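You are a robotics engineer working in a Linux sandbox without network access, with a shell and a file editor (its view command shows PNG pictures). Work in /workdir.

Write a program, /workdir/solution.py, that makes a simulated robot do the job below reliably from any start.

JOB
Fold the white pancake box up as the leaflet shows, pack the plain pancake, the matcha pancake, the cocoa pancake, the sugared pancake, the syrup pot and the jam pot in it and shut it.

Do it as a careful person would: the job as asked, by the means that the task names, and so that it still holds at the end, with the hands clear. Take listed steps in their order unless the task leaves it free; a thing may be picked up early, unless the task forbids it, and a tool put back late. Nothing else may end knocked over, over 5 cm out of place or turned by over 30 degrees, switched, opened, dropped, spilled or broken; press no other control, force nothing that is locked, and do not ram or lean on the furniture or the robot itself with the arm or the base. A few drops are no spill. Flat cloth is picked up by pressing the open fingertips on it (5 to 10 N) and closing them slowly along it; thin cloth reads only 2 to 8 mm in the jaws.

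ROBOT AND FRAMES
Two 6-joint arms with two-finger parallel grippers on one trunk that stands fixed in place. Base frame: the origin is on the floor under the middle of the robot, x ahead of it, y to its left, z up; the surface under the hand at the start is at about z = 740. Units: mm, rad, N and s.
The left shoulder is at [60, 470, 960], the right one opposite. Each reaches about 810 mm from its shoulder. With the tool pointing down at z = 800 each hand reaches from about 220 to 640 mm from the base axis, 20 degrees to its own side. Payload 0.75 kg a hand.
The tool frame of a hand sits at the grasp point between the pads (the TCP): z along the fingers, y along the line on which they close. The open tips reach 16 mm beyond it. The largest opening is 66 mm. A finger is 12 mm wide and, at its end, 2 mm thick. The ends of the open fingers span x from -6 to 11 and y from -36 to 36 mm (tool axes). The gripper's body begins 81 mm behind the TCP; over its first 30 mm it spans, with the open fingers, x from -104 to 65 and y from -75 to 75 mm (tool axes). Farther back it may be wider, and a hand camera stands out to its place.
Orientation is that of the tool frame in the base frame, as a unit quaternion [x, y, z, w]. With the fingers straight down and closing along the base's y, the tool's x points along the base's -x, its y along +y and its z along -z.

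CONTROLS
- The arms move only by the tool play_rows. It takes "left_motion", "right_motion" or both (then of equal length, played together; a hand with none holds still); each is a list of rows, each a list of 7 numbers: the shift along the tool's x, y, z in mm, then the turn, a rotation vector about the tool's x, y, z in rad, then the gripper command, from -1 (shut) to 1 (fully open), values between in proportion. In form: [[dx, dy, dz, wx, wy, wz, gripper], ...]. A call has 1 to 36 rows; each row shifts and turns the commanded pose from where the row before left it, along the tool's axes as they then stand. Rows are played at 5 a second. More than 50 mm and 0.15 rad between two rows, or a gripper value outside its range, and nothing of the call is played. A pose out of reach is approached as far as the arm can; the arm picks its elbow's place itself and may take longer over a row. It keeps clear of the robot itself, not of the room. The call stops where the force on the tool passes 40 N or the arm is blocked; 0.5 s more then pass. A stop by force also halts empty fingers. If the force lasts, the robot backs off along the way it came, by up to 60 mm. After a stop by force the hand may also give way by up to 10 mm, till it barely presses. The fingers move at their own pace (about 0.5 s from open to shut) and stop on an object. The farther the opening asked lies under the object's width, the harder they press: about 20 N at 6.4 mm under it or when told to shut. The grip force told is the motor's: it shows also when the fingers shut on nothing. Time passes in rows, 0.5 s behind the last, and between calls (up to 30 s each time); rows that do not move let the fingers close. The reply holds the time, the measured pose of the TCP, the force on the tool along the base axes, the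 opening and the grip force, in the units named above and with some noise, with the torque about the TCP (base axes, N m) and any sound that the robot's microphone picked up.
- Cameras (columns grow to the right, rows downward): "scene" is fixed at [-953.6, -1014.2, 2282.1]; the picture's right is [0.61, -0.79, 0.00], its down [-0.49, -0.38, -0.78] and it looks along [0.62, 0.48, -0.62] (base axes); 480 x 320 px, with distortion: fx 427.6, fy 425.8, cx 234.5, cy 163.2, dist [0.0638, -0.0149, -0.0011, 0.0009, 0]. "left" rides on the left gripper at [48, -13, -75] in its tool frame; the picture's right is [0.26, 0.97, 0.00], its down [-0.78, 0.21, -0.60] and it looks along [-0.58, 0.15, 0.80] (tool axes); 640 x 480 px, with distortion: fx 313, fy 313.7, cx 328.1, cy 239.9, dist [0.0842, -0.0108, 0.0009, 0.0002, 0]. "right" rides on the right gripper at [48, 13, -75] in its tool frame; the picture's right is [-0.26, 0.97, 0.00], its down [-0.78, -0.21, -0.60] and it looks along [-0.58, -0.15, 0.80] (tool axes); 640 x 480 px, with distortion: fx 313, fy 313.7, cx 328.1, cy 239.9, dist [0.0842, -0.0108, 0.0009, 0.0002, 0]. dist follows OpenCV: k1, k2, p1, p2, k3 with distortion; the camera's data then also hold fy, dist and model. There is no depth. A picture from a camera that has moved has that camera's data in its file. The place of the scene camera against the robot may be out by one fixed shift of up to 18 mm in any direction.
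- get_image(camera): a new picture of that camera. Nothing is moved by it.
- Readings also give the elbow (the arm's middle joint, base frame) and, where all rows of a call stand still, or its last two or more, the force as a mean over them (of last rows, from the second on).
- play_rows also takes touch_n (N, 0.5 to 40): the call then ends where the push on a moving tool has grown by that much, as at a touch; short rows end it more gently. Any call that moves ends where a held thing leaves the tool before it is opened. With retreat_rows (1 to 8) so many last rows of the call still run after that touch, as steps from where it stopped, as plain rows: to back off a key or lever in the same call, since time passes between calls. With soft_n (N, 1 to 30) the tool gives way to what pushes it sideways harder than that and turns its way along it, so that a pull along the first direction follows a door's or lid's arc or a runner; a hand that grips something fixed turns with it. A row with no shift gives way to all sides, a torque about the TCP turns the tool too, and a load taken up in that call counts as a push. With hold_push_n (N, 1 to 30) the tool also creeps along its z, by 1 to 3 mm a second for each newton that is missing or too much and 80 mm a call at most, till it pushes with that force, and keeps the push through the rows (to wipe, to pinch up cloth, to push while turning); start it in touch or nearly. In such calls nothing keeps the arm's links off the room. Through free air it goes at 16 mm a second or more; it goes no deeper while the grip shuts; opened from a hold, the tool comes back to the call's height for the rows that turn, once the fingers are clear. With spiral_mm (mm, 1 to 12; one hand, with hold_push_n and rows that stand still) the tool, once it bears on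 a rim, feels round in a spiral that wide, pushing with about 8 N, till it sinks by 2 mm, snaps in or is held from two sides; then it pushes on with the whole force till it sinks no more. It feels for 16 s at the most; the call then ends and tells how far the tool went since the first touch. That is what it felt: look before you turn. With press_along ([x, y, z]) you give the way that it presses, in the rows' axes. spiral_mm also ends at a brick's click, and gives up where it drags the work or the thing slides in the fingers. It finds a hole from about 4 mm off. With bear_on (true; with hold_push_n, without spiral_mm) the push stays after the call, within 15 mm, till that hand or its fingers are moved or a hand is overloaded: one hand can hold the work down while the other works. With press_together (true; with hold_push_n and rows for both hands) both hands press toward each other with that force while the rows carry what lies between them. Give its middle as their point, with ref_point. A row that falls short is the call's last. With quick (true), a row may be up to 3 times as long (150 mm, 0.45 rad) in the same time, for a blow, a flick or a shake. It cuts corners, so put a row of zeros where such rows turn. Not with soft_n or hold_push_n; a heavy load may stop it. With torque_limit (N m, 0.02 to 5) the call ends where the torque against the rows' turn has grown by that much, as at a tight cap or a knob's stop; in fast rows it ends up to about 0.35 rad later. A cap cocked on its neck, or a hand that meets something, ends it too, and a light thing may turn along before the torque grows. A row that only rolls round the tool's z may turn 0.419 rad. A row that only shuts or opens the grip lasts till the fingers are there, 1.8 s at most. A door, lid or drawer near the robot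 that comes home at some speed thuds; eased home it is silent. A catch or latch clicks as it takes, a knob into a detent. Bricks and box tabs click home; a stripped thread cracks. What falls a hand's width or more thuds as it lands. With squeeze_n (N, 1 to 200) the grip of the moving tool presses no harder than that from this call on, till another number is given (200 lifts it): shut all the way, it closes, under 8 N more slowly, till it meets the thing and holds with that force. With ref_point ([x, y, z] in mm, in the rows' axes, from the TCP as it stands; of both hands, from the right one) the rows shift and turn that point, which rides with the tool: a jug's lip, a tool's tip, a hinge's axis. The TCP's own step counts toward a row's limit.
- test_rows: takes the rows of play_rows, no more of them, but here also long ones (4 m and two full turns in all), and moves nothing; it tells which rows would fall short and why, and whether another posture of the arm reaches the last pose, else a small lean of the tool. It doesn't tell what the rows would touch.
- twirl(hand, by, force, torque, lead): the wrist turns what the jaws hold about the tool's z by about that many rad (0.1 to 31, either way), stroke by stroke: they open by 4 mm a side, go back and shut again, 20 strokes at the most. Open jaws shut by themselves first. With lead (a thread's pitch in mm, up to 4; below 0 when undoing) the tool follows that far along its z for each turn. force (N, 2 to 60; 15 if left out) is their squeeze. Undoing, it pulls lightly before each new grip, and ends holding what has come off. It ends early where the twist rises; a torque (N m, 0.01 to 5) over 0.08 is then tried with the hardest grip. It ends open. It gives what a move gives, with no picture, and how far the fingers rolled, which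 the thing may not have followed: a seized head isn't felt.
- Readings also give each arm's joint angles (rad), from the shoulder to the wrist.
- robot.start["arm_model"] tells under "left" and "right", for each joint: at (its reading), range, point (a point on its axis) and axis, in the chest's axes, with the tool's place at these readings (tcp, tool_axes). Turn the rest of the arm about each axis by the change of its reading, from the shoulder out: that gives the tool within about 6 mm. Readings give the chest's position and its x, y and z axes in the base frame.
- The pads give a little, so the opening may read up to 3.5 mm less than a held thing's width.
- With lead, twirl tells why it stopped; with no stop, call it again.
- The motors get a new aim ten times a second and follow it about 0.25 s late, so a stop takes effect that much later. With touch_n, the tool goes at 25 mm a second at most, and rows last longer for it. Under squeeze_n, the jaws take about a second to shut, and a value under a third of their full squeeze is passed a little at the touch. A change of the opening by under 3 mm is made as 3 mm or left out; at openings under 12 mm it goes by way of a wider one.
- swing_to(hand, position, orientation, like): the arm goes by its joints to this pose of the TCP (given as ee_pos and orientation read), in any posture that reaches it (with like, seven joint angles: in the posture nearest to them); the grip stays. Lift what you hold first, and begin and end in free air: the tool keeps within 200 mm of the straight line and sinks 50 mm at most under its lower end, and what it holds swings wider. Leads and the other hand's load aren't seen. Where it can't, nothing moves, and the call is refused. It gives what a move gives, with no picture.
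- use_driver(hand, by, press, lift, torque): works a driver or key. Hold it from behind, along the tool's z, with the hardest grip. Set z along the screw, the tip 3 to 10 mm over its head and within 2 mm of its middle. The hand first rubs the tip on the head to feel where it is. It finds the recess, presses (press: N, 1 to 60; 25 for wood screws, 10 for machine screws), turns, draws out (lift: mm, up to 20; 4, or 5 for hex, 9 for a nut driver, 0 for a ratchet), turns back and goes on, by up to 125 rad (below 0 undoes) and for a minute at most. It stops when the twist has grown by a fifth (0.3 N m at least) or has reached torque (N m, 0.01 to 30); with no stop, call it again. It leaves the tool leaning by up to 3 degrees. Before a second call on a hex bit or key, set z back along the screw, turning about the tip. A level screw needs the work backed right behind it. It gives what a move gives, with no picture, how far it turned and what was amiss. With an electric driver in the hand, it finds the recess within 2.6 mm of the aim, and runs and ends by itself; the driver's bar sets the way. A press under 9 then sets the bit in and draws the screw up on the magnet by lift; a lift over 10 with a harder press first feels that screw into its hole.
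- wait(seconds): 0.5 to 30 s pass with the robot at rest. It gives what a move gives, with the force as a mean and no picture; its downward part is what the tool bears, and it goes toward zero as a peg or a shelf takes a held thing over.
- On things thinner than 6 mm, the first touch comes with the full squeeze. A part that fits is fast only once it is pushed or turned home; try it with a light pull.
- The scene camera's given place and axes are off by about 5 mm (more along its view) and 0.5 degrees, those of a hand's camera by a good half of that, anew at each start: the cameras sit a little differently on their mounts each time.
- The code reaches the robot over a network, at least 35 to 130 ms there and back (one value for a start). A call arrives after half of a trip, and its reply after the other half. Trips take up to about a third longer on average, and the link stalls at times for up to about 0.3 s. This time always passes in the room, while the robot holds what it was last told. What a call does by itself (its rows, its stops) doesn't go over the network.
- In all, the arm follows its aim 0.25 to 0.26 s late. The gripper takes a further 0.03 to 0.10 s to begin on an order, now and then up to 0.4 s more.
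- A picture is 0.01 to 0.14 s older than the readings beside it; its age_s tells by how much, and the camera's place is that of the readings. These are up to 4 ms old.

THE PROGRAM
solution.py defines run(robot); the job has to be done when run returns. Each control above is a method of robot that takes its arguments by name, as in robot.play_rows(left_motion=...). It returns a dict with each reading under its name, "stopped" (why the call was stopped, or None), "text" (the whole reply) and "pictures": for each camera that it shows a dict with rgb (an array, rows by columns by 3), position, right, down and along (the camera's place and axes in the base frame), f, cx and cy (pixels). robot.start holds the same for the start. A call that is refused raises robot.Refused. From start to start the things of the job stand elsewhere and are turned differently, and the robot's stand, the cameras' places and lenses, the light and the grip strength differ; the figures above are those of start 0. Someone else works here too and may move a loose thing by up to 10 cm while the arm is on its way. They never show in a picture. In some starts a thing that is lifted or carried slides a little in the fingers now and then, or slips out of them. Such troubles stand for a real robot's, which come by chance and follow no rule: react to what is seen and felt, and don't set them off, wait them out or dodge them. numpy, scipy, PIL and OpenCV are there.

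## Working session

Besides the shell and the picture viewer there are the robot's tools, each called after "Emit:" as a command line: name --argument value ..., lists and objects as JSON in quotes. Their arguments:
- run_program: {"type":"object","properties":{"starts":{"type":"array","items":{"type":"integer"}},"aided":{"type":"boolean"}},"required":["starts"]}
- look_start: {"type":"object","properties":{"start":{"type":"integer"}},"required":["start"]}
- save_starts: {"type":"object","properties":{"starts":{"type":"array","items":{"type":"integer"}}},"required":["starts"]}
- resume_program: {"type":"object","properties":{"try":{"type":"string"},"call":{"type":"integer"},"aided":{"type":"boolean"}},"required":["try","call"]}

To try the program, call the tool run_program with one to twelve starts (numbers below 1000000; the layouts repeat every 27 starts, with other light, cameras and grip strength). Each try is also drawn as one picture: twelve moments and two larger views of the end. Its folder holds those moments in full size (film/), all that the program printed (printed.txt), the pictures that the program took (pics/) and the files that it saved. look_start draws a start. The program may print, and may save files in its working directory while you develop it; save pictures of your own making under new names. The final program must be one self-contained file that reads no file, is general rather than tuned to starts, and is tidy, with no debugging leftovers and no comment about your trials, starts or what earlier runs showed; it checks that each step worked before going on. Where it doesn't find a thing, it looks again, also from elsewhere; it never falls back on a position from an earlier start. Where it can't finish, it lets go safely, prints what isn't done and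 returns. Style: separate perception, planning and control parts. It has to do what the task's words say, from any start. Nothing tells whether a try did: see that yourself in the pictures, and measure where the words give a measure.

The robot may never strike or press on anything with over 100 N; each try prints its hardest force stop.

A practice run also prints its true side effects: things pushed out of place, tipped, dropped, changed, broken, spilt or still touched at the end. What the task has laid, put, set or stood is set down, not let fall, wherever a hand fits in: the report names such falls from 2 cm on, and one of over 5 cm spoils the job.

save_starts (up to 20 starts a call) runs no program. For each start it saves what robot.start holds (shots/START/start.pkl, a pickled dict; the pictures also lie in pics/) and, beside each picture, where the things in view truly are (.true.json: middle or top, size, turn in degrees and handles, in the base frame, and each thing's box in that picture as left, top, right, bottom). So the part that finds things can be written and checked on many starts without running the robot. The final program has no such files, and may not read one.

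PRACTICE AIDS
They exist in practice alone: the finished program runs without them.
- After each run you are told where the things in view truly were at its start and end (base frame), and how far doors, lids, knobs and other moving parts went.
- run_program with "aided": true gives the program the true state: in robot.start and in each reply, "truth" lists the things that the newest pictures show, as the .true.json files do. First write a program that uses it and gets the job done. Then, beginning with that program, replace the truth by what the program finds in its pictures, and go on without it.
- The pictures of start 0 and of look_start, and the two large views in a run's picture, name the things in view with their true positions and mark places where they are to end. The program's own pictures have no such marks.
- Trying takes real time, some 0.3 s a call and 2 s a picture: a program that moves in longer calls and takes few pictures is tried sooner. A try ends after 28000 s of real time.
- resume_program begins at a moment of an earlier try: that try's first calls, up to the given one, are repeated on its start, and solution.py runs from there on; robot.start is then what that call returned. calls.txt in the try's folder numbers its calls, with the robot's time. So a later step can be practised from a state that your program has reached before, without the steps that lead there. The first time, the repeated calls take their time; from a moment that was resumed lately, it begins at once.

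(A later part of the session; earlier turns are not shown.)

```bash
cd /workdir; ls; ls runs | tail -5; ls runs/076* | head -40; wc -l src/*.py
```

```text
ckpt
dev
old
pics
runs
shots
solution.py
src
start0
076_start111
076_start113
076_start114
076_start116
076_start122
runs/076_start100:
calls.txt
film
film.png
pics
printed.txt
solution.py

runs/076_start102:
calls.txt
film
film.png
pics
printed.txt
solution.py

runs/076_start104:
calls.txt
film
film.png
pics
printed.txt
solution.py

runs/076_start105:
calls.txt
film
film.png
pics
printed.txt
solution.py

runs/076_start106:
calls.txt
film
film.png
pics
printed.txt
solution.py

  195 src/00_geometry.py
  350 src/20_see.py
   67 src/25_items.py
  190 src/30_control.py
  406 src/40_plan.py
  519 src/50_job.py
 1727 total
```

```bash
cd /workdir; cat src/50_job.py
```

```text
# ======================================================================================
# The job
# ======================================================================================

# The creases that are in doubt at each stage, with the angles they may have.
SIDE_FOLDS = {**dict.fromkeys(SIDES, (-4, 115)), **dict.fromkeys(BACK_EARS + FRONT_EARS, (-45, 10))}
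BACK_EAR_FOLDS = {**dict.fromkeys(SIDES, (50, 115)), **dict.fromkeys(BACK_EARS, (-45, 125))}
FRONT_EAR_FOLDS = {**dict.fromkeys(SIDES, (50, 115)), **dict.fromkeys(FRONT_EARS, (-45, 125))}
FRONT_FOLDS = {"front": (-4, 100), "top": (-4, 100), "inner": (-10, 110), **FRONT_EAR_FOLDS}
LID_FOLDS = {"back": (-4, 96), "lid": (-10, 100), "flap": (-50, 100), **dict.fromkeys(WINGS, (-20, 115))}
FRONT_DONE = dict.fromkeys(FRONT_FOLDS, 89.5)


class Job:
    def __init__(self, robot):
        self.rig = Rig(robot)
        self.calibration = Calibration()
        self.box = self.room = None
        self.items = []
        self.way_back = []
        self.retrying = False

    # ---- Moves and looks that all steps use ----

    def go(self, hand, ways, step=25, **options):
        self.rig.move(step=step, **{hand: ways}, **options)

    def rise(self, hand, height=CLEAR):
        """Take the load off and go straight up."""
        pose = self.rig.arms[hand].goal.pose
        return [Way(pose), Way(lifted(pose, height))]

    def reach(self, hand, ways, height=CLEAR):
        """Go up, over and down through the way points."""
        self.go(hand, self.rise(hand, height) + [Way(lifted(ways[0].pose, height), ways[0].grip)] + ways)

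    def stand(self, hand, station, box=ORIGIN):
        there = way(box, station[:3], pointing(*station[3:]), OPEN)
        height = OVERHEAD if hand == "right" and self.box and self.box.folds["back"] > 10 else CLEAR
        self.go(hand, self.rise(hand, height) + [there], 40)

    def tour(self, hand, stations):
        views = []
        for station in stations:
            self.stand(hand, station)
            views.append(self.rig.view(hand))
        return views

    def locate(self, hand, loose, station):
        """Find the box from a station, or else from above and beside it. Gives the view that showed it."""
        for shift in ((0, 0, 0), (-40, 0, 50), (30, 0, 30)):
            self.stand(hand, (*np.add(station[:3], shift), *station[3:]), self.box)
            view = self.rig.view(hand)
            for method in (read_box, seek_box):
                box, share = method(view, self.rig.arms[hand].error, self.box, loose)
                if share > 0.42:
                    self.box = box
                    return view
        raise Setback("the box is not to be made out")

    def look(self, hand, loose, station):
        """Read the creases of a box that ought to lie where it did."""
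        before = self.box.place
        self.locate(hand, loose, station)
        if (abs(self.box.place - before) > (14, 14, 6)).any():
            raise Setback("the box has moved")

    def hold(self, hand, press):
        """Set the shut fingertips down and bear on what they meet."""
        self.reach(hand, moved([Way(press.pose, 0)], 12 * UP))
        self.go(hand, [Way(press.pose), press], 4)

    def brace(self, hand, force):
        """The holding hand's goal, pushing sideways with `force`."""
        goal = self.rig.arms[hand].goal
        return goal._replace(force=raised(force, goal.force[2]))

    def pry(self, hand, holder, plan):
        """Lift a flat panel's edge. Tells whether there was table under the fingertip."""
        reach, land, touch, swing = plan
        self.reach(hand, reach)
        self.go(hand, [land], 3)
        felt = UP * np.clip((self.rig.arms[hand].tip - touch[0].pose)[2, 3], -3, 2)
        touch, swing = moved(touch, felt), moved(swing, felt)
        self.go(hand, touch, 3)
        self.rig.move(step=12, **{hand: swing, holder: [self.brace(holder, -0.7 * swing[0].force)]})
        off = lifted(reach[-1].pose, swing[-1].pose[2, 3] - TABLE)
        self.rig.move(**{hand: [Way(swing[-1].pose), Way(off)], holder: [self.brace(holder, np.zeros(3))]})
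        return felt[2] > -2

    def crease(self, name, bend, angle, most, least):
        """Bend a panel to `angle`, then farther up to `most`, till it is seen to rest at about `least` or more."""
        for allowance in (0, 0, 2, 4):
            if self.box.folds[name] >= least - allowance:
                return
            bend(name, angle)
            if self.box.folds[name] > least - 25:
                angle = min(angle + (least + 2 - self.box.folds[name]) / 0.65, most)
        if self.box.folds[name] < least - 6:
            raise Setback(f"the {name} does not stay folded")

    def retreat(self):
        """Put back what is carried, let go and draw both hands clear."""
        if self.way_back and self.rig.arms["left"].width > 25:
            self.reach("left", self.way_back, 80)
        self.way_back = []
        for hand in sorted(("right", "left"), key=lambda hand: self.rig.arms[hand].goal.force.any()):
            arm = self.rig.arms[hand]
            slack = Way(arm.tip, min(OPEN, arm.width + 14))
            self.go(hand, 3 * [slack] + [Way(arm.tip @ frame(origin=(0, 0, -45)))], 12, squeeze=200)
            self.stand(hand, PARK[hand])

    def attempt(self, step):
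        """Do a step; after a setback, clear the hands and take it up again from what is seen."""
        self.retrying = False
        for _ in range(3):
            try:
                return step(self)
            except Setback:
                self.retrying = True
                self.retreat()
        return step(self)

    # ---- The blank ----

    def survey(self, stations):
        """Find the flat blank and learn the arms' errors from it."""
        for _ in range(2):
            views = []
            for hand in stations:
                views += self.tour(hand, stations[hand])
                self.stand(hand, PARK[hand])
            for rough in find_blank(map_table(views, self.calibration.errors)):
                self.box = self.calibration.learn(views, rough, (60, 45, 30, 20, 12, 8, 5, 3, 3))
                if self.box:
                    self.rig.correct(self.calibration.errors)
                    return views
            stations = {hand: SURVEY[hand] + CLOSE_UPS[hand] for hand in SURVEY}
        raise Setback("the flat box is not to be found")

    def drag(self, place, hands):
        """Slide the flat blank along under the fingertips."""
        paths = {}
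        for hand in hands:
            arm = self.rig.arms[hand]
            poses = plan_drag(arm, self.box.place, place)
            self.hold(hand, Way(poses[0], 0, -12 * UP))
            felt = UP * np.clip((arm.tip - poses[0])[2, 3], -6, 6)
            force = 5 * unit((poses[-1] - poses[0])[:3, 3] + 1e-6) - 14 * UP
            paths[hand] = moved([Way(pose, 0, force) for pose in poses], felt)
        self.rig.move(**paths)
        self.rig.move(**{hand: self.rise(hand) for hand in hands})
        self.box = Box(place, self.box.folds)

    def take_side(self, side, place):
        """Take the box by a side, which sets that side upright, and leave it at `place`."""
        self.stand("left", BEFORE_THE_FRONT, self.box)
        self.reach("right", [plan_take_side(self.box, side, 60)])
        self.go("right", [plan_take_side(self.box, side, grip) for grip in (40, 25, 15, 0, 0, 0)])
        self.box = Box(place, self.box.folds).folded({side: 88})
        self.go("right", [plan_take_side(self.box, side, 0)], 12)
        self.rig.settle("right")
        self.go("right", 2 * [Way(self.rig.arms["right"].goal.pose, 30)] + self.rise("right"))

    def bring(self, work):
        """Move the box to where the hands can do a stage of the work; after a setback, to the very best place."""
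        place = choose_place(self.rig.arms, self.room, work)
        best = min(14, spare(self.rig.arms, self.room, work, place))
        for attempt in range(6):
            x, y, yaw = self.box.place
            roomy = spare(self.rig.arms, self.room, work, self.box.place) > min(best / 2, best - 2) - attempt
            doubted = self.retrying and attempt == 0 and np.hypot(x - place[0], y - place[1]) > 12
            if abs(yaw) < 9 and roomy and not doubted:
                return
            if self.box.folds["far side"] > 65:
                self.take_side("far side", place)
            elif abs(yaw) > 10:  # pressed at both ends, the blank would hardly turn
                self.drag((x, min(y, place[1]), 0), ("right",))
            else:
                self.drag(place, HANDS)
            self.locate("right", {}, FROM_BEHIND)
        raise Setback("the box does not come within reach")

    def prepare(self, hand, loose, work, spot):
        """Get the box ready for a hand's work, with the other hand holding it down at `spot`."""
        holder, station = ("right", FROM_THE_FRONT) if hand == "left" else ("left", FROM_BEHIND)
        self.locate(hand, loose, station)
        self.bring(work)
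        self.stand(hand, station, self.box)
        self.hold(holder, plan_hold(self.box, spot, HOLDING[holder]))
        self.look(hand, {}, station)

    def lay_out(self):
        for hand in HANDS:
            self.rig.anchor(hand)
        self.stand("left", PARK["left"])
        views = self.survey({**SURVEY, "left": SURVEY["left"] + TRAY_VIEWS[1:3]})
        self.room = find_room(map_table(views, self.calibration.errors), self.box)
        self.bring(side_work("far side"))
        self.stand("left", PARK["left"])
        self.survey(CLOSE_UPS)

    # ---- Sides and ears ----

    def bend_side(self, name, angle):
        (plan, ways), landed = plan_side(self.box, name, angle), True
        if self.box.folds[name] < 10:
            landed = self.pry("right", "left", plan)
        else:
            self.reach("right", plan[0])
        self.go("right", plan[0][-1:] + ways, 10)
        self.rig.dwell(20)
        self.go("right", [Way(w.pose) for w in ways[:2:-1]], 15)
        self.look("right", SIDE_FOLDS, FROM_BEHIND)
        if name == "near side" and self.box.folds[name] < 10 and not landed:
            self.room = self.room._replace(edge=self.box.place[0] + side_work(name).landing)
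            raise Setback("the table's edge is in the fingertip's way")

    def fold_side(self, name):
        self.prepare("right", SIDE_FOLDS, side_work(name), (0, 35))
        self.crease(name, self.bend_side, 154, 157, 87)

    def fold_far_side(self):
        self.fold_side("far side")

    def fold_near_side(self):
        self.fold_side("near side")

    def bend_ear(self, name, angle):
        hand, *sight = (("left", FRONT_EAR_FOLDS, FROM_THE_FRONT) if name in FRONT_EARS else
                        ("right", BACK_EAR_FOLDS, FROM_BEHIND))
        ways = plan_ear(self.box, name, angle)
        self.reach(hand, ways[:1])
        self.go(hand, ways, 12)
        self.rig.dwell(12)
        self.go(hand, ways[:4:-1], 15)
        self.look(hand, *sight)

    def fold_back_ears(self):
        self.prepare("right", BACK_EAR_FOLDS, back_ear_work(), (0, 55))
        for name in BACK_EARS:
            self.crease(name, self.bend_ear, 152, 168, 82)

    def fold_front_ears(self):
        self.prepare("left", FRONT_EAR_FOLDS, front_ear_work(), (15, -45))
        for name in FRONT_EARS:
            self.crease(name, self.bend_ear, 152, 168, 82)

    # ---- The front wall ----

    def right_sides(self):
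        """Folding the ears tips the sides outward; the front wall needs them upright."""
        for name in SIDES:
            self.take_side(name, self.box.place)
        self.hold("right", plan_hold(self.box, (15, -45), HOLDING["right"]))
        self.look("left", FRONT_FOLDS, BEFORE_THE_FRONT)

    def raise_front(self, _, angle):
        plan, ways, away = plan_front(self.box, angle)
        self.pry("left", "right", plan)
        self.go("left", plan[0][-1:] + ways, 10)
        self.go("left", [Way(w.pose) for w in ways[:2:-1]] + [away], 15)
        self.look("left", FRONT_FOLDS, BEFORE_THE_FRONT)

    def pinch(self, *grips, **options):
        self.go("left", [plan_pinch(self.box, grip) for grip in grips], **options)

    def roll_front(self):
        """Roll the wall over the ears and pinch it shut; the jaws then tell just where it stands."""
        arm, ways = self.rig.arms["left"], plan_roll(self.box)
        self.reach("left", ways[:1], 130)
        for first, last in ((0, -12), (-12, -9), (-9, -5), (-5, None)):
            self.go("left", ways[first:last], 10)
        low = plan_pinch(self.box, 36)
        self.go("left", 2 * [low._replace(force=-5 * UP)] + [low], 6)
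        self.pinch(30, 24, 18, 12, 6, 0, 0)
        for force in 3 * (12, -20, 0):  # rocking it works loose tabs that stick on the base
            if arm.width > 10.5 or arm.goal.force.any():
                self.go("left", [plan_pinch(self.box, 0)._replace(force=force * UP)])
        if not 4 < arm.width < 10.5:
            raise Setback("the inner wall does not come down")
        off = carry(inverse(self.box.pose), arm.tip[:3, 3])[1] - 78.1
        self.box = Box(self.box.place + off * self.box.pose[:3, 1], {**self.box.folds, **FRONT_DONE})

    def seat_tabs(self):
        """One hand pinches the tabs over their slots, the other one presses on the ridge of the double wall."""
        def press(load):
            return plan_hold(self.box, (40, 79), ON_THE_RIDGE, load, 56)

        self.hold("right", press(8))
        for load in (26, 28, 30, 32, 32):
            self.pinch(0, 0, 0, 0)
            self.pinch(0, 0, squeeze=6)
            self.go("right", [press(load)])
            self.pinch(13, 13, 13, squeeze=200)
            if self.rig.arms["right"].tip[2, 3] < TABLE + 48:
                self.look("right", {}, FROM_BEHIND)
                self.hold("right", press(5))
            if self.rig.clicks >= 2:
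                break
            self.go("right", [press(5)])
        else:
            raise Setback("the tabs do not click")
        self.pinch(36, 36)
        self.go("right", [press(28)])
        self.rig.dwell(15)
        self.look("right", {"front": (40, 100)}, FROM_BEHIND)

    def fold_front(self):
        self.prepare("left", FRONT_FOLDS, front_wall_work(), (15, -45))
        if self.box.folds["front"] < 80 or self.rig.clicks < 2:
            self.crease("front", self.raise_front, 92, 92, 25)
            self.right_sides()
            self.roll_front()
            self.seat_tabs()
        if self.box.folds["front"] < 80:
            raise Setback("the tabs do not hold")
        self.box = self.box.folded(FRONT_DONE)

    # ---- Back wall and lid ----

    def grip_front(self):
        """Unless it has done so, the left hand takes the front wall and sets the box where the lid is worked on."""
        arm = self.rig.arms["left"]
        if arm.goal.grip == 0 and arm.width > 4:
            return
        self.locate("right", LID_FOLDS, OVER_THE_LID)
        self.reach("left", [plan_grip(self.box, 40)])
        self.go("left", 2 * [plan_grip(self.box, 0)])
        if not 4 < arm.width < 14:
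            raise Setback("the front wall is not in the jaws")
        self.box = Box(choose_place(self.rig.arms, self.room, lid_work()), self.box.folds)
        self.go("left", [plan_grip(self.box, 0)], 15)
        self.go("left", [arm.goal._replace(force=-8 * UP)])
        self.look("right", {}, OVER_THE_LID)

    def raise_back(self, _, angle):
        """Tip the box over its front edge, get a finger under the flap and lift."""
        level, tipped, (behind, under), ways = plan_back(self.box, angle)
        self.reach("right", [behind])
        self.go("left", [level, tipped], 4)
        self.go("right", [under])
        self.go("left", [level, level._replace(force=-8 * UP)], 4)
        self.go("right", ways, 20)
        self.rig.dwell(25)
        self.go("right", ways[:2:-1])
        self.look("right", LID_FOLDS, OVER_THE_LID)

    def fold_back(self):
        self.grip_front()
        self.crease("back", self.raise_back, 88, 88, 30)

    def turn(self, name, angle):
        plan, seconds = (plan_flap, 0.5) if name == "flap" else (plan_wing, 15)
        out, poses = plan(self.box, name, angle)
        self.reach("right", [Way(out[0], 64), Way(poses[0])], OVERHEAD)
        self.go("right", 2 * [Way(poses[0], 0)])
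        self.go("right", [Way(pose) for pose in poses], 14)
        self.rig.dwell(seconds)
        self.go("right", [Way(pose) for pose in poses[:5:-1]] + 2 * [Way(poses[6], 40)] + [Way(out[6])], 14)
        self.look("right", LID_FOLDS, OVER_THE_LID)

    def fold_lid(self):
        """The flap is folded only so far that it will still spring against the inner wall and keep the lid shut."""
        self.grip_front()
        for name in WINGS:
            self.crease(name, self.turn, 152, 162, 78)
        self.crease("flap", self.turn, 108, 125, 42)
        self.stand("right", PARK["right"])
        self.go("left", 2 * [Way(self.rig.arms["left"].goal.pose, 40)])

    # ---- Packing ----

    def sight(self, view):
        """The things that a view shows; they take the place of those that were known there."""
        seen = find_items(view, self.rig.arms["left"].error)
        self.items = seen + [item for item in self.items if not near(seen, item.place, 35)]
        return seen

    def search(self, kind):
        """Look for the things that are not packed, from more places till one of that kind is among them."""
        self.items = [item for item in self.items if is_packed(self.box, item)]
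        for stations in (TRAY_VIEWS, WIDER_VIEWS):
            error = self.rig.arms["left"].error
            found = distinct([item for view in self.tour("left", stations) for item in find_items(view, error)])
            self.items += [item for item in found if not near(self.items, item.place, 35)]
            self.sight(self.locate("left", LID_FOLDS, OVER_THE_BOX))
            if waiting(self.box, self.items, kind):
                return

    def pick(self, item, end, grasp):
        """Close in on a thing, looking twice, and take it. Where it was, or None if it is no longer there."""
        arm, opening = self.rig.arms["left"], min(OPEN, WIDTHS[item.kind] + 16)
        self.reach("left", [Way(lifted(plan_carry(self.box, item.place, end, grasp)[0], 70), opening)])
        for within, height in ((20, 27), (5, 0)):
            self.rig.settle("left")
            self.items = [other for other in self.items if other is not item]
            seen = near(self.sight(self.rig.view("left")), item.place, within)
            if not seen or seen[0].kind != item.kind:
                return None
            item = seen[0]
            pose = plan_carry(self.box, item.place, end, grasp)[0]
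            self.go("left", [Way(lifted(pose, arm.goal.pose[2, 3] - TABLE - 10)), Way(lifted(pose, height))], 8)
        self.items = [other for other in self.items if other is not item]
        self.rig.settle("left", 2)
        self.go("left", 4 * [Way(pose, 0)], squeeze=3)
        if abs(arm.width - WIDTHS[item.kind] + 3) > 7:
            self.go("left", 2 * [Way(pose, opening)])
            return None
        self.way_back = [Way(pose)]
        return item.place

    def put(self, kind, spot):
        """Take the handiest thing of that kind to a spot in the box."""
        arm, end = self.rig.arms["left"], carry(self.box.pose, (*spot, 0))[:2]
        item, grasp = choose_item(arm, self.box, self.items, kind, end)
        start = self.pick(item, end, grasp)
        if start is None:
            self.search(kind)
            return
        poses = plan_carry(self.box, start, end, grasp)
        self.go("left", [Way(T) for T in poses[1:-1]], 15, carrying=True)
        self.rig.settle("left")
        if arm.width < 25:
            raise Setback(f"a {kind} has slipped out")
        self.go("left", [Way(poses[-1])], 6)
        self.way_back = []
        self.go("left", 2 * [Way(poses[-1], WIDTHS[kind] + 8)] + [Way(poses[-2])], 10)
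        self.items.append(Item(kind, end, 0))

    def pack(self):
        for _ in range(2 * len(SPOTS)):
            self.sight(self.locate("left", LID_FOLDS, OVER_THE_BOX))
            free = [spot for spot in SPOTS if not any(fills(self.box, item, *spot) for item in self.items)]
            if not free:
                self.go("left", self.rise("left"), squeeze=200)
                return
            if waiting(self.box, self.items, free[0][0]):
                self.put(*free[0])
            else:
                self.search(free[0][0])
        raise Setback("not everything is in the box")

    # ---- Shutting ----

    def tuck(self):
        """The right hand swings the lid over and backs the box; the left one leads the flap in."""
        over, (approach, bend, lower, press) = plan_lid_over(self.box), plan_tuck(self.box)
        push = self.box.pose[:3, :3] @ (0, -4, 0)
        self.hold("left", plan_hold(self.box, (-30, 78), pointing(-90, 50, 180), 15, 56))
        self.reach("right", moved(over[:1], 15 * push) + over[:9], OVERHEAD)
        self.go("right", over[9:], 8)
        self.go("left", approach)
        self.go("left", bend[:5], 6)
        self.rig.move(step=6, left=[w._replace(force=push) for w in bend[5:]],
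                      right=[over[-1]._replace(force=-push * k) for k in (0.3, 0.6, 1)])
        self.go("left", [w._replace(force=push) for w in lower], 6)
        self.rig.move(step=6, left=press, right=over[-1:])
        self.press_lid(press[-1])
        self.go("right", moved(over[-1:], 15 * push + 20 * UP), 10)
        self.stand("right", PARK["right"])

    def press_lid(self, press):
        arm = self.rig.arms["left"]
        for _ in range(3):
            self.go("left", [press, press._replace(force=-12 * UP)], 6)
            if arm.tip[2, 3] < press.pose[2, 3] + 4:
                self.rig.dwell(20)
                break
            slack = moved([Way(arm.tip, OPEN)], 8 * self.box.pose[:3, 1] + 5 * UP)
            self.go("left", 3 * slack, 6)  # frees jaws that are wedged on the lid's front edge
        self.go("left", self.rise("left", 120), 10)

    def gape(self):
        """By how many degrees the lid is seen to stand open."""
        self.locate("left", LID_FOLDS, OVER_THE_BOX)
        return 180 - self.box.folds["back"] - self.box.folds["lid"]

    def shut(self):
        if self.gape() > 14:
            self.tuck()
        else:
            press = plan_tuck(self.box)[-1][-1]
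            self.reach("left", moved([press], 40 * UP), 130)
            self.press_lid(press)
        self.box = self.box.folded(dict.fromkeys(LID_FOLDS, 90))
        if self.gape() > 3:
            raise Setback("the lid does not stay shut")


STEPS = [
    ("laying the flat box ready", Job.lay_out),
    ("the far side", Job.fold_far_side),
    ("the near side", Job.fold_near_side),
    ("the back ears", Job.fold_back_ears),
    ("the front ears", Job.fold_front_ears),
    ("the front wall", Job.fold_front),
    ("the back wall", Job.fold_back),
    ("wings and flap", Job.fold_lid),
    ("packing", Job.pack),
    ("shutting the lid", Job.shut),
]


def run(robot):
    job, todo = Job(robot), list(STEPS)
    try:
        while todo:
            job.attempt(todo[0][1])
            todo.pop(0)
        print("The box is folded, packed and shut.")
    except (Setback, robot.Refused) as trouble:
        print(f"Given up: {trouble}. Not done: {', '.join(name for name, _ in todo)}.")
    try:
        job.retreat()
    except (Setback, robot.Refused) as trouble:
        print(f"The hands could not be drawn clear: {trouble}.")
```

```bash
cd /workdir; cat src/30_control.py; cat src/00_geometry.py
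```

```text
# ======================================================================================
# Control
# ======================================================================================

# A way point: fingertip frame, opening, and the force that the fingertips are to exert.
Way = namedtuple("Way", "pose grip force", defaults=(None, np.zeros(3)))

JOINT_STIFFNESS = vec(90, 260, 250, 60, 160, 30)  # N m / rad
OPEN = 66.0
KNUCKLES = [(0, 75, -81), (0, -75, -81), (65, 0, -81), (-104, 0, -95)]  # the gripper's widest points
TRUNK_FRONT, TRUNK_TOP = 182.0, TABLE + 95


class Arm:
    """One soft arm: what it was told, where it is, and how far its command has to lead."""

    def __init__(self, hand, reply):
        self.hand = hand
        self.error = np.zeros(18)
        self.read(reply)
        self.command = self.reading
        self.heading = np.zeros(6)
        self.trim = np.zeros(3)
        self.goal = Way(self.tip, min(self.width, OPEN))

    def read(self, reply):
        turn = Rotation.from_quat(reply[self.hand + "_orientation"]).as_matrix()
        self.reading = frame(turn, reply[self.hand + "_ee_pos"])
        self.joints = backward(self.hand, self.reading)
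        self.width = reply[self.hand + "_gripper_width"]

    @property
    def tip(self):
        return true_tool(self.hand, self.joints, self.error) @ TIP

    def joints_for(self, tip):
        tool = inverse(mount(self.hand, self.error)) @ tip @ inverse(TIP)
        return backward(self.hand, tool, cosd(10)) - self.error[:6]

    def lead(self, q, force):
        """The command that gets the joints to q against sag and friction, exerting `force`."""
        lever = 306 * np.sin(q[1]) + 200 * np.sin(q[1] + q[2])
        T, jacobian = forward(self.hand, q)
        friction = vec(3, 8 + 0.035 * lever, 8, 3.5, 3.5, 0)
        sag = vec(0, -3 - 0.054 * lever, -5, 0.048 * jacobian[2, 3], 0.027 * jacobian[2, 4] - 1, 0)
        push = jacobian[:3].T @ force / JOINT_STIFFNESS
        twist = jacobian @ (self.heading * friction + sag + push) / 1000
        return frame(rot(twist[3:]) @ T[:3, :3], T[:3, 3] + twist[:3] + self.trim)

    def ease(self, way):
        """What the arm has to spare there: degrees to its stops and to a straight wrist, mm to the trunk."""
        command = self.lead(self.joints_for(way.pose), way.force)
        q = np.degrees(backward(self.hand, command))
        x, _, z = np.maximum(carry(command, KNUCKLES) - (0, 0, TRUNK_TOP), 0).T
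        return min(3 * (82 - q[1]), 1.5 * (q[2] - 14), 170 - abs(q[3]), 2 * (q[4] - 7), 2 * (126 - q[4]),
                   173 - abs(q[5]), *(x - TRUNK_FRONT + z / 2 + z**2 / 60))

    def commands(self, path):
        """(command, opening) for each point of a dense path, and two more to come to rest."""
        out, before = [], self.joints_for(self.goal.pose)
        for way in path:
            q = self.joints_for(way.pose)
            self.heading = np.clip(self.heading + (q - before) / 0.001, -1, 1)
            out.append((self.lead(q, way.force), way.grip))
            before = q
        self.goal, self.heading = path[-1], np.zeros(6)
        return out + [out[-1], (self.lead(before, self.goal.force), self.goal.grip)]

    def densify(self, ways, step):
        path, last = [], self.goal
        for way in ways:
            way = way._replace(grip=last.grip) if way.grip is None else way
            shift, turn = apart(last.pose, way.pose)
            rolls = [self.joints_for(end.pose)[5] for end in (last, way)]
            if turn > 0.5:
                turn = max(turn, abs(rolls[1] - rolls[0]))
            count = int(max(shift / step, turn / min(0.13, step / 110), np.linalg.norm(way.force - last.force) / 7)) + 1
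            for t in np.arange(1, count + 1) / count:
                pose = blend(last.pose, way.pose, t)
                if turn > 0.5:  # the wrist has to roll the way round that its stops allow
                    fingers = unit(last.pose[:3, 2] + t * (way.pose[:3, 2] - last.pose[:3, 2]))
                    pose[:3, :3] = Rotation.align_vectors([fingers], [pose[:3, 2]])[0].as_matrix() @ pose[:3, :3]
                    pose = pose @ frame(rot([0, 0, rolls[0] + t * (rolls[1] - rolls[0]) - self.joints_for(pose)[5]]))
                path.append(Way(pose, way.grip, last.force + t * (way.force - last.force)))
            last = way
        return path

    def row_to(self, command, grip):
        step = inverse(self.command) @ command
        self.command = command
        return [*map(float, step[:3, 3]), *map(float, rotvec_of(step[:3, :3])),
                float(np.clip(2 * grip / OPEN - 1, -1, 1))]


class Rig:
    """Both arms and the link to the robot."""

    def __init__(self, robot):
        self.robot = robot
        self.reply = robot.start
        self.arms = {hand: Arm(hand, robot.start) for hand in HANDS}
        self.eyes = {hand: inverse(arm.reading) @ camera_frame(robot.start["pictures"][hand])
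                     for hand, arm in self.arms.items()}
        self.clicks = 0

    def view(self, hand):
        picture = self.robot.get_image(camera=hand)["pictures"][hand]
        return View(hand, picture, self.eyes[hand], self.arms[hand].width)

    def correct(self, errors):
        for hand, arm in self.arms.items():
            arm.error = errors[hand]
            arm.goal = arm.goal._replace(pose=arm.tip)

    def dwell(self, seconds):
        self.take(self.robot.wait(seconds=seconds))

    def take(self, reply):
        self.reply = reply
        self.clicks += reply["text"].count("click")
        for arm in self.arms.values():
            arm.read(reply)

    def move(self, step=20, squeeze=None, carrying=False, **ways):
        """Take the named hands through their way points, `step` mm a row."""
        paths = {hand: self.arms[hand].densify(points, step) for hand, points in ways.items()}
        plans = {hand: self.arms[hand].commands(path) for hand, path in paths.items()}
        ticks, last = [], {hand: self.arms[hand].command for hand in plans}
        for i in range(max(map(len, plans.values()))):
            aims = {hand: plan[min(i, len(plan) - 1)] for hand, plan in plans.items()}
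            parts = 1 + max(int(max(np.divide(apart(last[hand], aims[hand][0]), (48, 0.145)))) for hand in aims)
            ticks += [{hand: (blend(last[hand], aim, (k + 1) / parts), grip) for hand, (aim, grip) in aims.items()}
                      for k in range(parts)]
            last = {hand: aim for hand, (aim, _) in aims.items()}
        self.play(ticks, {} if squeeze is None else {"squeeze_n": squeeze}, carrying)
        for arm in map(self.arms.get, plans):
            if arm.goal.pose[2, 3] > TABLE + 90 and not arm.goal.force.any():
                arm.trim += 0.2 * np.clip((arm.goal.pose - arm.tip)[:3, 3], -3, 3)

    def play(self, ticks, options, carrying):
        """Play commands, 36 a call. Card that gives way between the jaws ends a call, but not the move."""
        while ticks:
            hands = list(ticks[0])
            motions = {hand + "_motion": [self.arms[hand].row_to(*tick[hand]) for tick in ticks[:36]] for hand in hands}
            self.take(self.robot.play_rows(**motions, **options))
            stop, short = self.reply["stopped"], "out of reach" in self.reply["text"]
            if not stop and not short:
                ticks = ticks[36:]
                continue
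            harmless = not short and not carrying and "left the tool" in stop
            row = re.search(r"row (\d+)", stop or "")
            done = min(len(ticks), int(row.group(1)) if row else 36)
            for hand in hands:
                if harmless:
                    self.swing(hand, ticks[done - 1][hand][0])
                else:
                    self.anchor(hand)
            for hand in set(HANDS) - set(hands) if stop else ():  # a stop resets both arms' commands
                self.swing(hand, self.arms[hand].command)
            if not harmless:
                raise Setback(stop or "a pose is out of reach")
            ticks = ticks[done:]

    def swing(self, hand, command):
        for _ in range(3):
            self.take(self.robot.swing_to(hand=hand, position=command[:3, 3].tolist(),
                                          orientation=Rotation.from_matrix(command[:3, :3]).as_quat().tolist(),
                                          like=self.reply[hand + "_joint angles"]))
            if not self.reply["stopped"]:
                self.arms[hand].command = command
                return
        raise Setback(f"the {hand} arm is held up")

    def anchor(self, hand):
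        """Give the arm an absolute command where it is, so that the rows start from a known one."""
        arm = self.arms[hand]
        self.swing(hand, arm.lead(arm.joints, np.zeros(3)))
        arm.goal = Way(arm.tip, arm.goal.grip)

    def settle(self, hand, within=1.2, tries=2):
        """Work off what is left between a free hand and its goal."""
        arm = self.arms[hand]
        for _ in range(tries):
            if apart(arm.tip, arm.goal.pose)[0] < within:
                break
            missing = arm.joints_for(arm.goal.pose) - arm.joints
            arm.heading = np.clip(missing / 0.0015, -1, 1)
            self.move(**{hand: [arm.goal]})


"""Fold the pancake box, pack four pancakes and two pots in it and shut it.

Parts: geometry and models, perception, control, planning, the job.
Lengths are in mm and forces in N; angles are in degrees, except the arms' joints (rad).
"""
import re
from collections import namedtuple

import cv2
import numpy as np
from scipy.linalg import block_diag
from scipy.spatial.transform import Rotation

# ======================================================================================
# Geometry and models
# ======================================================================================

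TABLE = 740.0
HANDS = ("left", "right")


class Setback(Exception):
    """A move ended early, or a step did not come out as planned."""


def vec(*values):
    return np.array(values, float)


def unit(v):
    return v / np.linalg.norm(v, axis=-1, keepdims=True)


def sind(a):
    return np.sin(np.radians(a))


def cosd(a):
    return np.cos(np.radians(a))


def rot(rotvec):
    return cv2.Rodrigues(np.asarray(rotvec, float))[0]


def rotvec_of(matrix):
    return Rotation.from_matrix(matrix).as_rotvec()


def frame(rotation=np.eye(3), origin=(0, 0, 0)):
    T = np.eye(4)
    T[:3, :3], T[:3, 3] = rotation, origin
    return T


def inverse(T):
    return frame(T[:3, :3].T, -T[:3, :3].T @ T[:3, 3])


def carry(T, points):
    return np.asarray(points, float) @ T[:3, :3].T + T[:3, 3]


def blend(A, B, t):
    turn = rot(t * rotvec_of(A[:3, :3].T @ B[:3, :3]))
    return frame(A[:3, :3] @ turn, A[:3, 3] + t * (B[:3, 3] - A[:3, 3]))


def apart(A, B):
    """Distance (mm) and angle (rad) between two frames."""
    return np.linalg.norm(B[:3, 3] - A[:3, 3]), np.linalg.norm(rotvec_of(A[:3, :3].T @ B[:3, :3]))


def on_table(x, y, yaw):
    return frame(rot([0, 0, np.radians(yaw)]), (x, y, TABLE))


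def pointing(heading, tilt, camera):
    """Tool axes: fingers tilted from straight down toward `heading`, camera on the side `camera`."""
    down = rot([0, 0, np.radians(camera)]) @ np.diag([1.0, -1.0, -1.0])
    return rot(np.radians(tilt) * vec(sind(heading), -cosd(heading), 0)) @ down


SHOULDER = {"left": vec(60, 470, 960), "right": vec(60, -470, 960)}
UPPER_ARM, FOREARM, WRIST_TO_TCP = 305.9, 300.0, 200.0
TIP = frame(origin=(3.4, 0, 16))  # midway between the fingertips, in the tool frame


def forward(hand, q):
    """The tool frame and its Jacobian at the joint angles q."""
    links = [np.eye(3)]
    for angle, axis in zip(q, (2, 1, 1, 2, 1, 2)):
        links.append(links[-1] @ rot(angle * np.eye(3)[axis]))
    elbow = SHOULDER[hand] + UPPER_ARM * links[2][:, 2]
    wrist = elbow + FOREARM * links[3][:, 2]
    tcp = wrist + WRIST_TO_TCP * links[6][:, 2]
    axes = np.array([link[:, k] for link, k in zip(links[1:], (2, 1, 1, 2, 1, 2))])
    pivots = np.array([SHOULDER[hand], SHOULDER[hand], elbow, wrist, wrist, wrist])
    return frame(links[6], tcp), np.c_[np.cross(axes, tcp - pivots), axes].T


def backward(hand, T, straightest=1.0):
    """Joint angles that give the tool frame T, or stretch toward it till the elbow's cosine is `straightest`."""
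    wrist = T[:3, 3] - WRIST_TO_TCP * T[:3, 2] - SHOULDER[hand]
    cosine = (wrist @ wrist - UPPER_ARM**2 - FOREARM**2) / (2 * UPPER_ARM * FOREARM)
    elbow = np.arccos(np.clip(cosine, -1, straightest))
    waist = np.arctan2(wrist[1], wrist[0])
    shoulder = np.arctan2(np.hypot(*wrist[:2]), wrist[2]) - np.arctan2(
        FOREARM * np.sin(elbow), UPPER_ARM + FOREARM * np.cos(elbow))
    M = (rot([0, 0, waist]) @ rot([0, shoulder + elbow, 0])).T @ T[:3, :3]
    return vec(waist, shoulder, elbow, np.arctan2(M[1, 2], M[0, 2]),
               np.arccos(np.clip(M[2, 2], -1, 1)), np.arctan2(M[2, 1], -M[2, 0]))


def mount(hand, error):
    """How the arm's foot truly sits, against where it is said to."""
    turn = rot(error[15:18])
    return frame(turn, SHOULDER[hand] - turn @ SHOULDER[hand] + error[12:15])


def true_tool(hand, q, error):
    """`error` holds six joint offsets, then shift and turn of the camera and of the arm's foot."""
    return mount(hand, error) @ forward(hand, q + error[:6])[0]


# The blank in its own frame: u across, v from the lid to the front wall, z up from the table.
CARD = 3.0
Panel = namedtuple("Panel", "parent hinge outward outline")


def mirrored(half):
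    return half + [(-u, v) for u, v in reversed(half)]


def make_panels():
    panels = {
        "base": Panel(None, (0, 0), (0, 1), mirrored([(101.5, 81.5), (101.5, -81.5)])),
        "front": Panel("base", (0, 81.5), (0, 1), mirrored([(103.2, 135.7), (103.2, 87), (101.5, 81.5)])),
        "top": Panel("front", (0, 134.6), (0, 1), mirrored([(99.1, 141.4), (99.1, 134.6)])),
        "inner": Panel("top", (0, 141.4), (0, 1), mirrored([(96, 192.6), (99.1, 141.4)])),
        "back": Panel("base", (0, -81.5), (0, -1), mirrored([(101.6, -81.5), (101.6, -135.5)])),
        "lid": Panel("back", (0, -134.6), (0, -1), mirrored([(98, -134.6), (98, -288.6)])),
        "flap": Panel("lid", (0, -287.6), (0, -1), mirrored([(92.8, -287.6), (81, -332.9)])),
    }
    paired = {
        "side": Panel("base", (101.5, 0), (1, 0), [(101.5, 79.1), (154.6, 79.1), (154.6, -79.1), (101.5, -79.1)]),
        "front ear": Panel("side", (129, 78.3), (0, 1),
                           [(104.8, 78.3), (104.8, 138.4), (143, 138.4), (153, 118.5), (153, 78.3)]),
        "back ear": Panel("side", (129, -78.3), (0, -1),
                          [(153, -78.3), (153, -118.5), (143, -138.4), (104.8, -138.4), (104.8, -78.3)]),
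        "wing": Panel("lid", (97, -227), (1, 0),
                      [(97, -141), (106.2, -142.8), (115.2, -148.6), (124.3, -158.6), (133.4, -172.8),
                       (142.3, -190.2), (142.3, -263.8), (97, -281.4)]),
    }
    for which, s in (("near ", -1), ("far ", 1)):
        for name, (parent, hinge, outward, outline) in paired.items():
            panels[which + name] = Panel(which + parent if parent == "side" else parent,
                                         (s * hinge[0], hinge[1]), (s * outward[0], outward[1]),
                                         [(s * u, v) for u, v in outline])
    return panels


PANELS = make_panels()
SIDES = ("far side", "near side")
BACK_EARS = ("far back ear", "near back ear")
FRONT_EARS = ("far front ear", "near front ear")
WINGS = ("near wing", "far wing")
SLOTS = [[(s * 37.8, 72.8), (s * 74.5, 72.8), (s * 74.5, 77.4), (s * 37.8, 77.4)] for s in (-1, 1)]
TABS = [[(s * 38.6, 192.6), (s * 40.3, 195.7), (s * 71.9, 195.7), (s * 73.6, 192.6)] for s in (-1, 1)]


class Box:
    """Where the box lies (x, y, yaw) and how far each of its creases is folded."""

    def __init__(self, place, folds=None):
        self.place = np.array(place, float)
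        self.folds = dict(folds or dict.fromkeys(PANELS, 0.0))

    @property
    def pose(self):
        return on_table(*self.place)

    def folded(self, changes):
        return Box(self.place, {**self.folds, **changes})

    def panel(self, name):
        """The frame that takes points of the flat blank to their place on this panel (box frame)."""
        parent, hinge, outward, _ = PANELS[name]
        if parent is None:
            return np.eye(4)
        pivot = vec(*hinge, CARD / 2)
        turn = rot(np.radians(self.folds[name]) * vec(outward[1], -outward[0], 0))
        return self.panel(parent) @ frame(turn, pivot - turn @ pivot)
```

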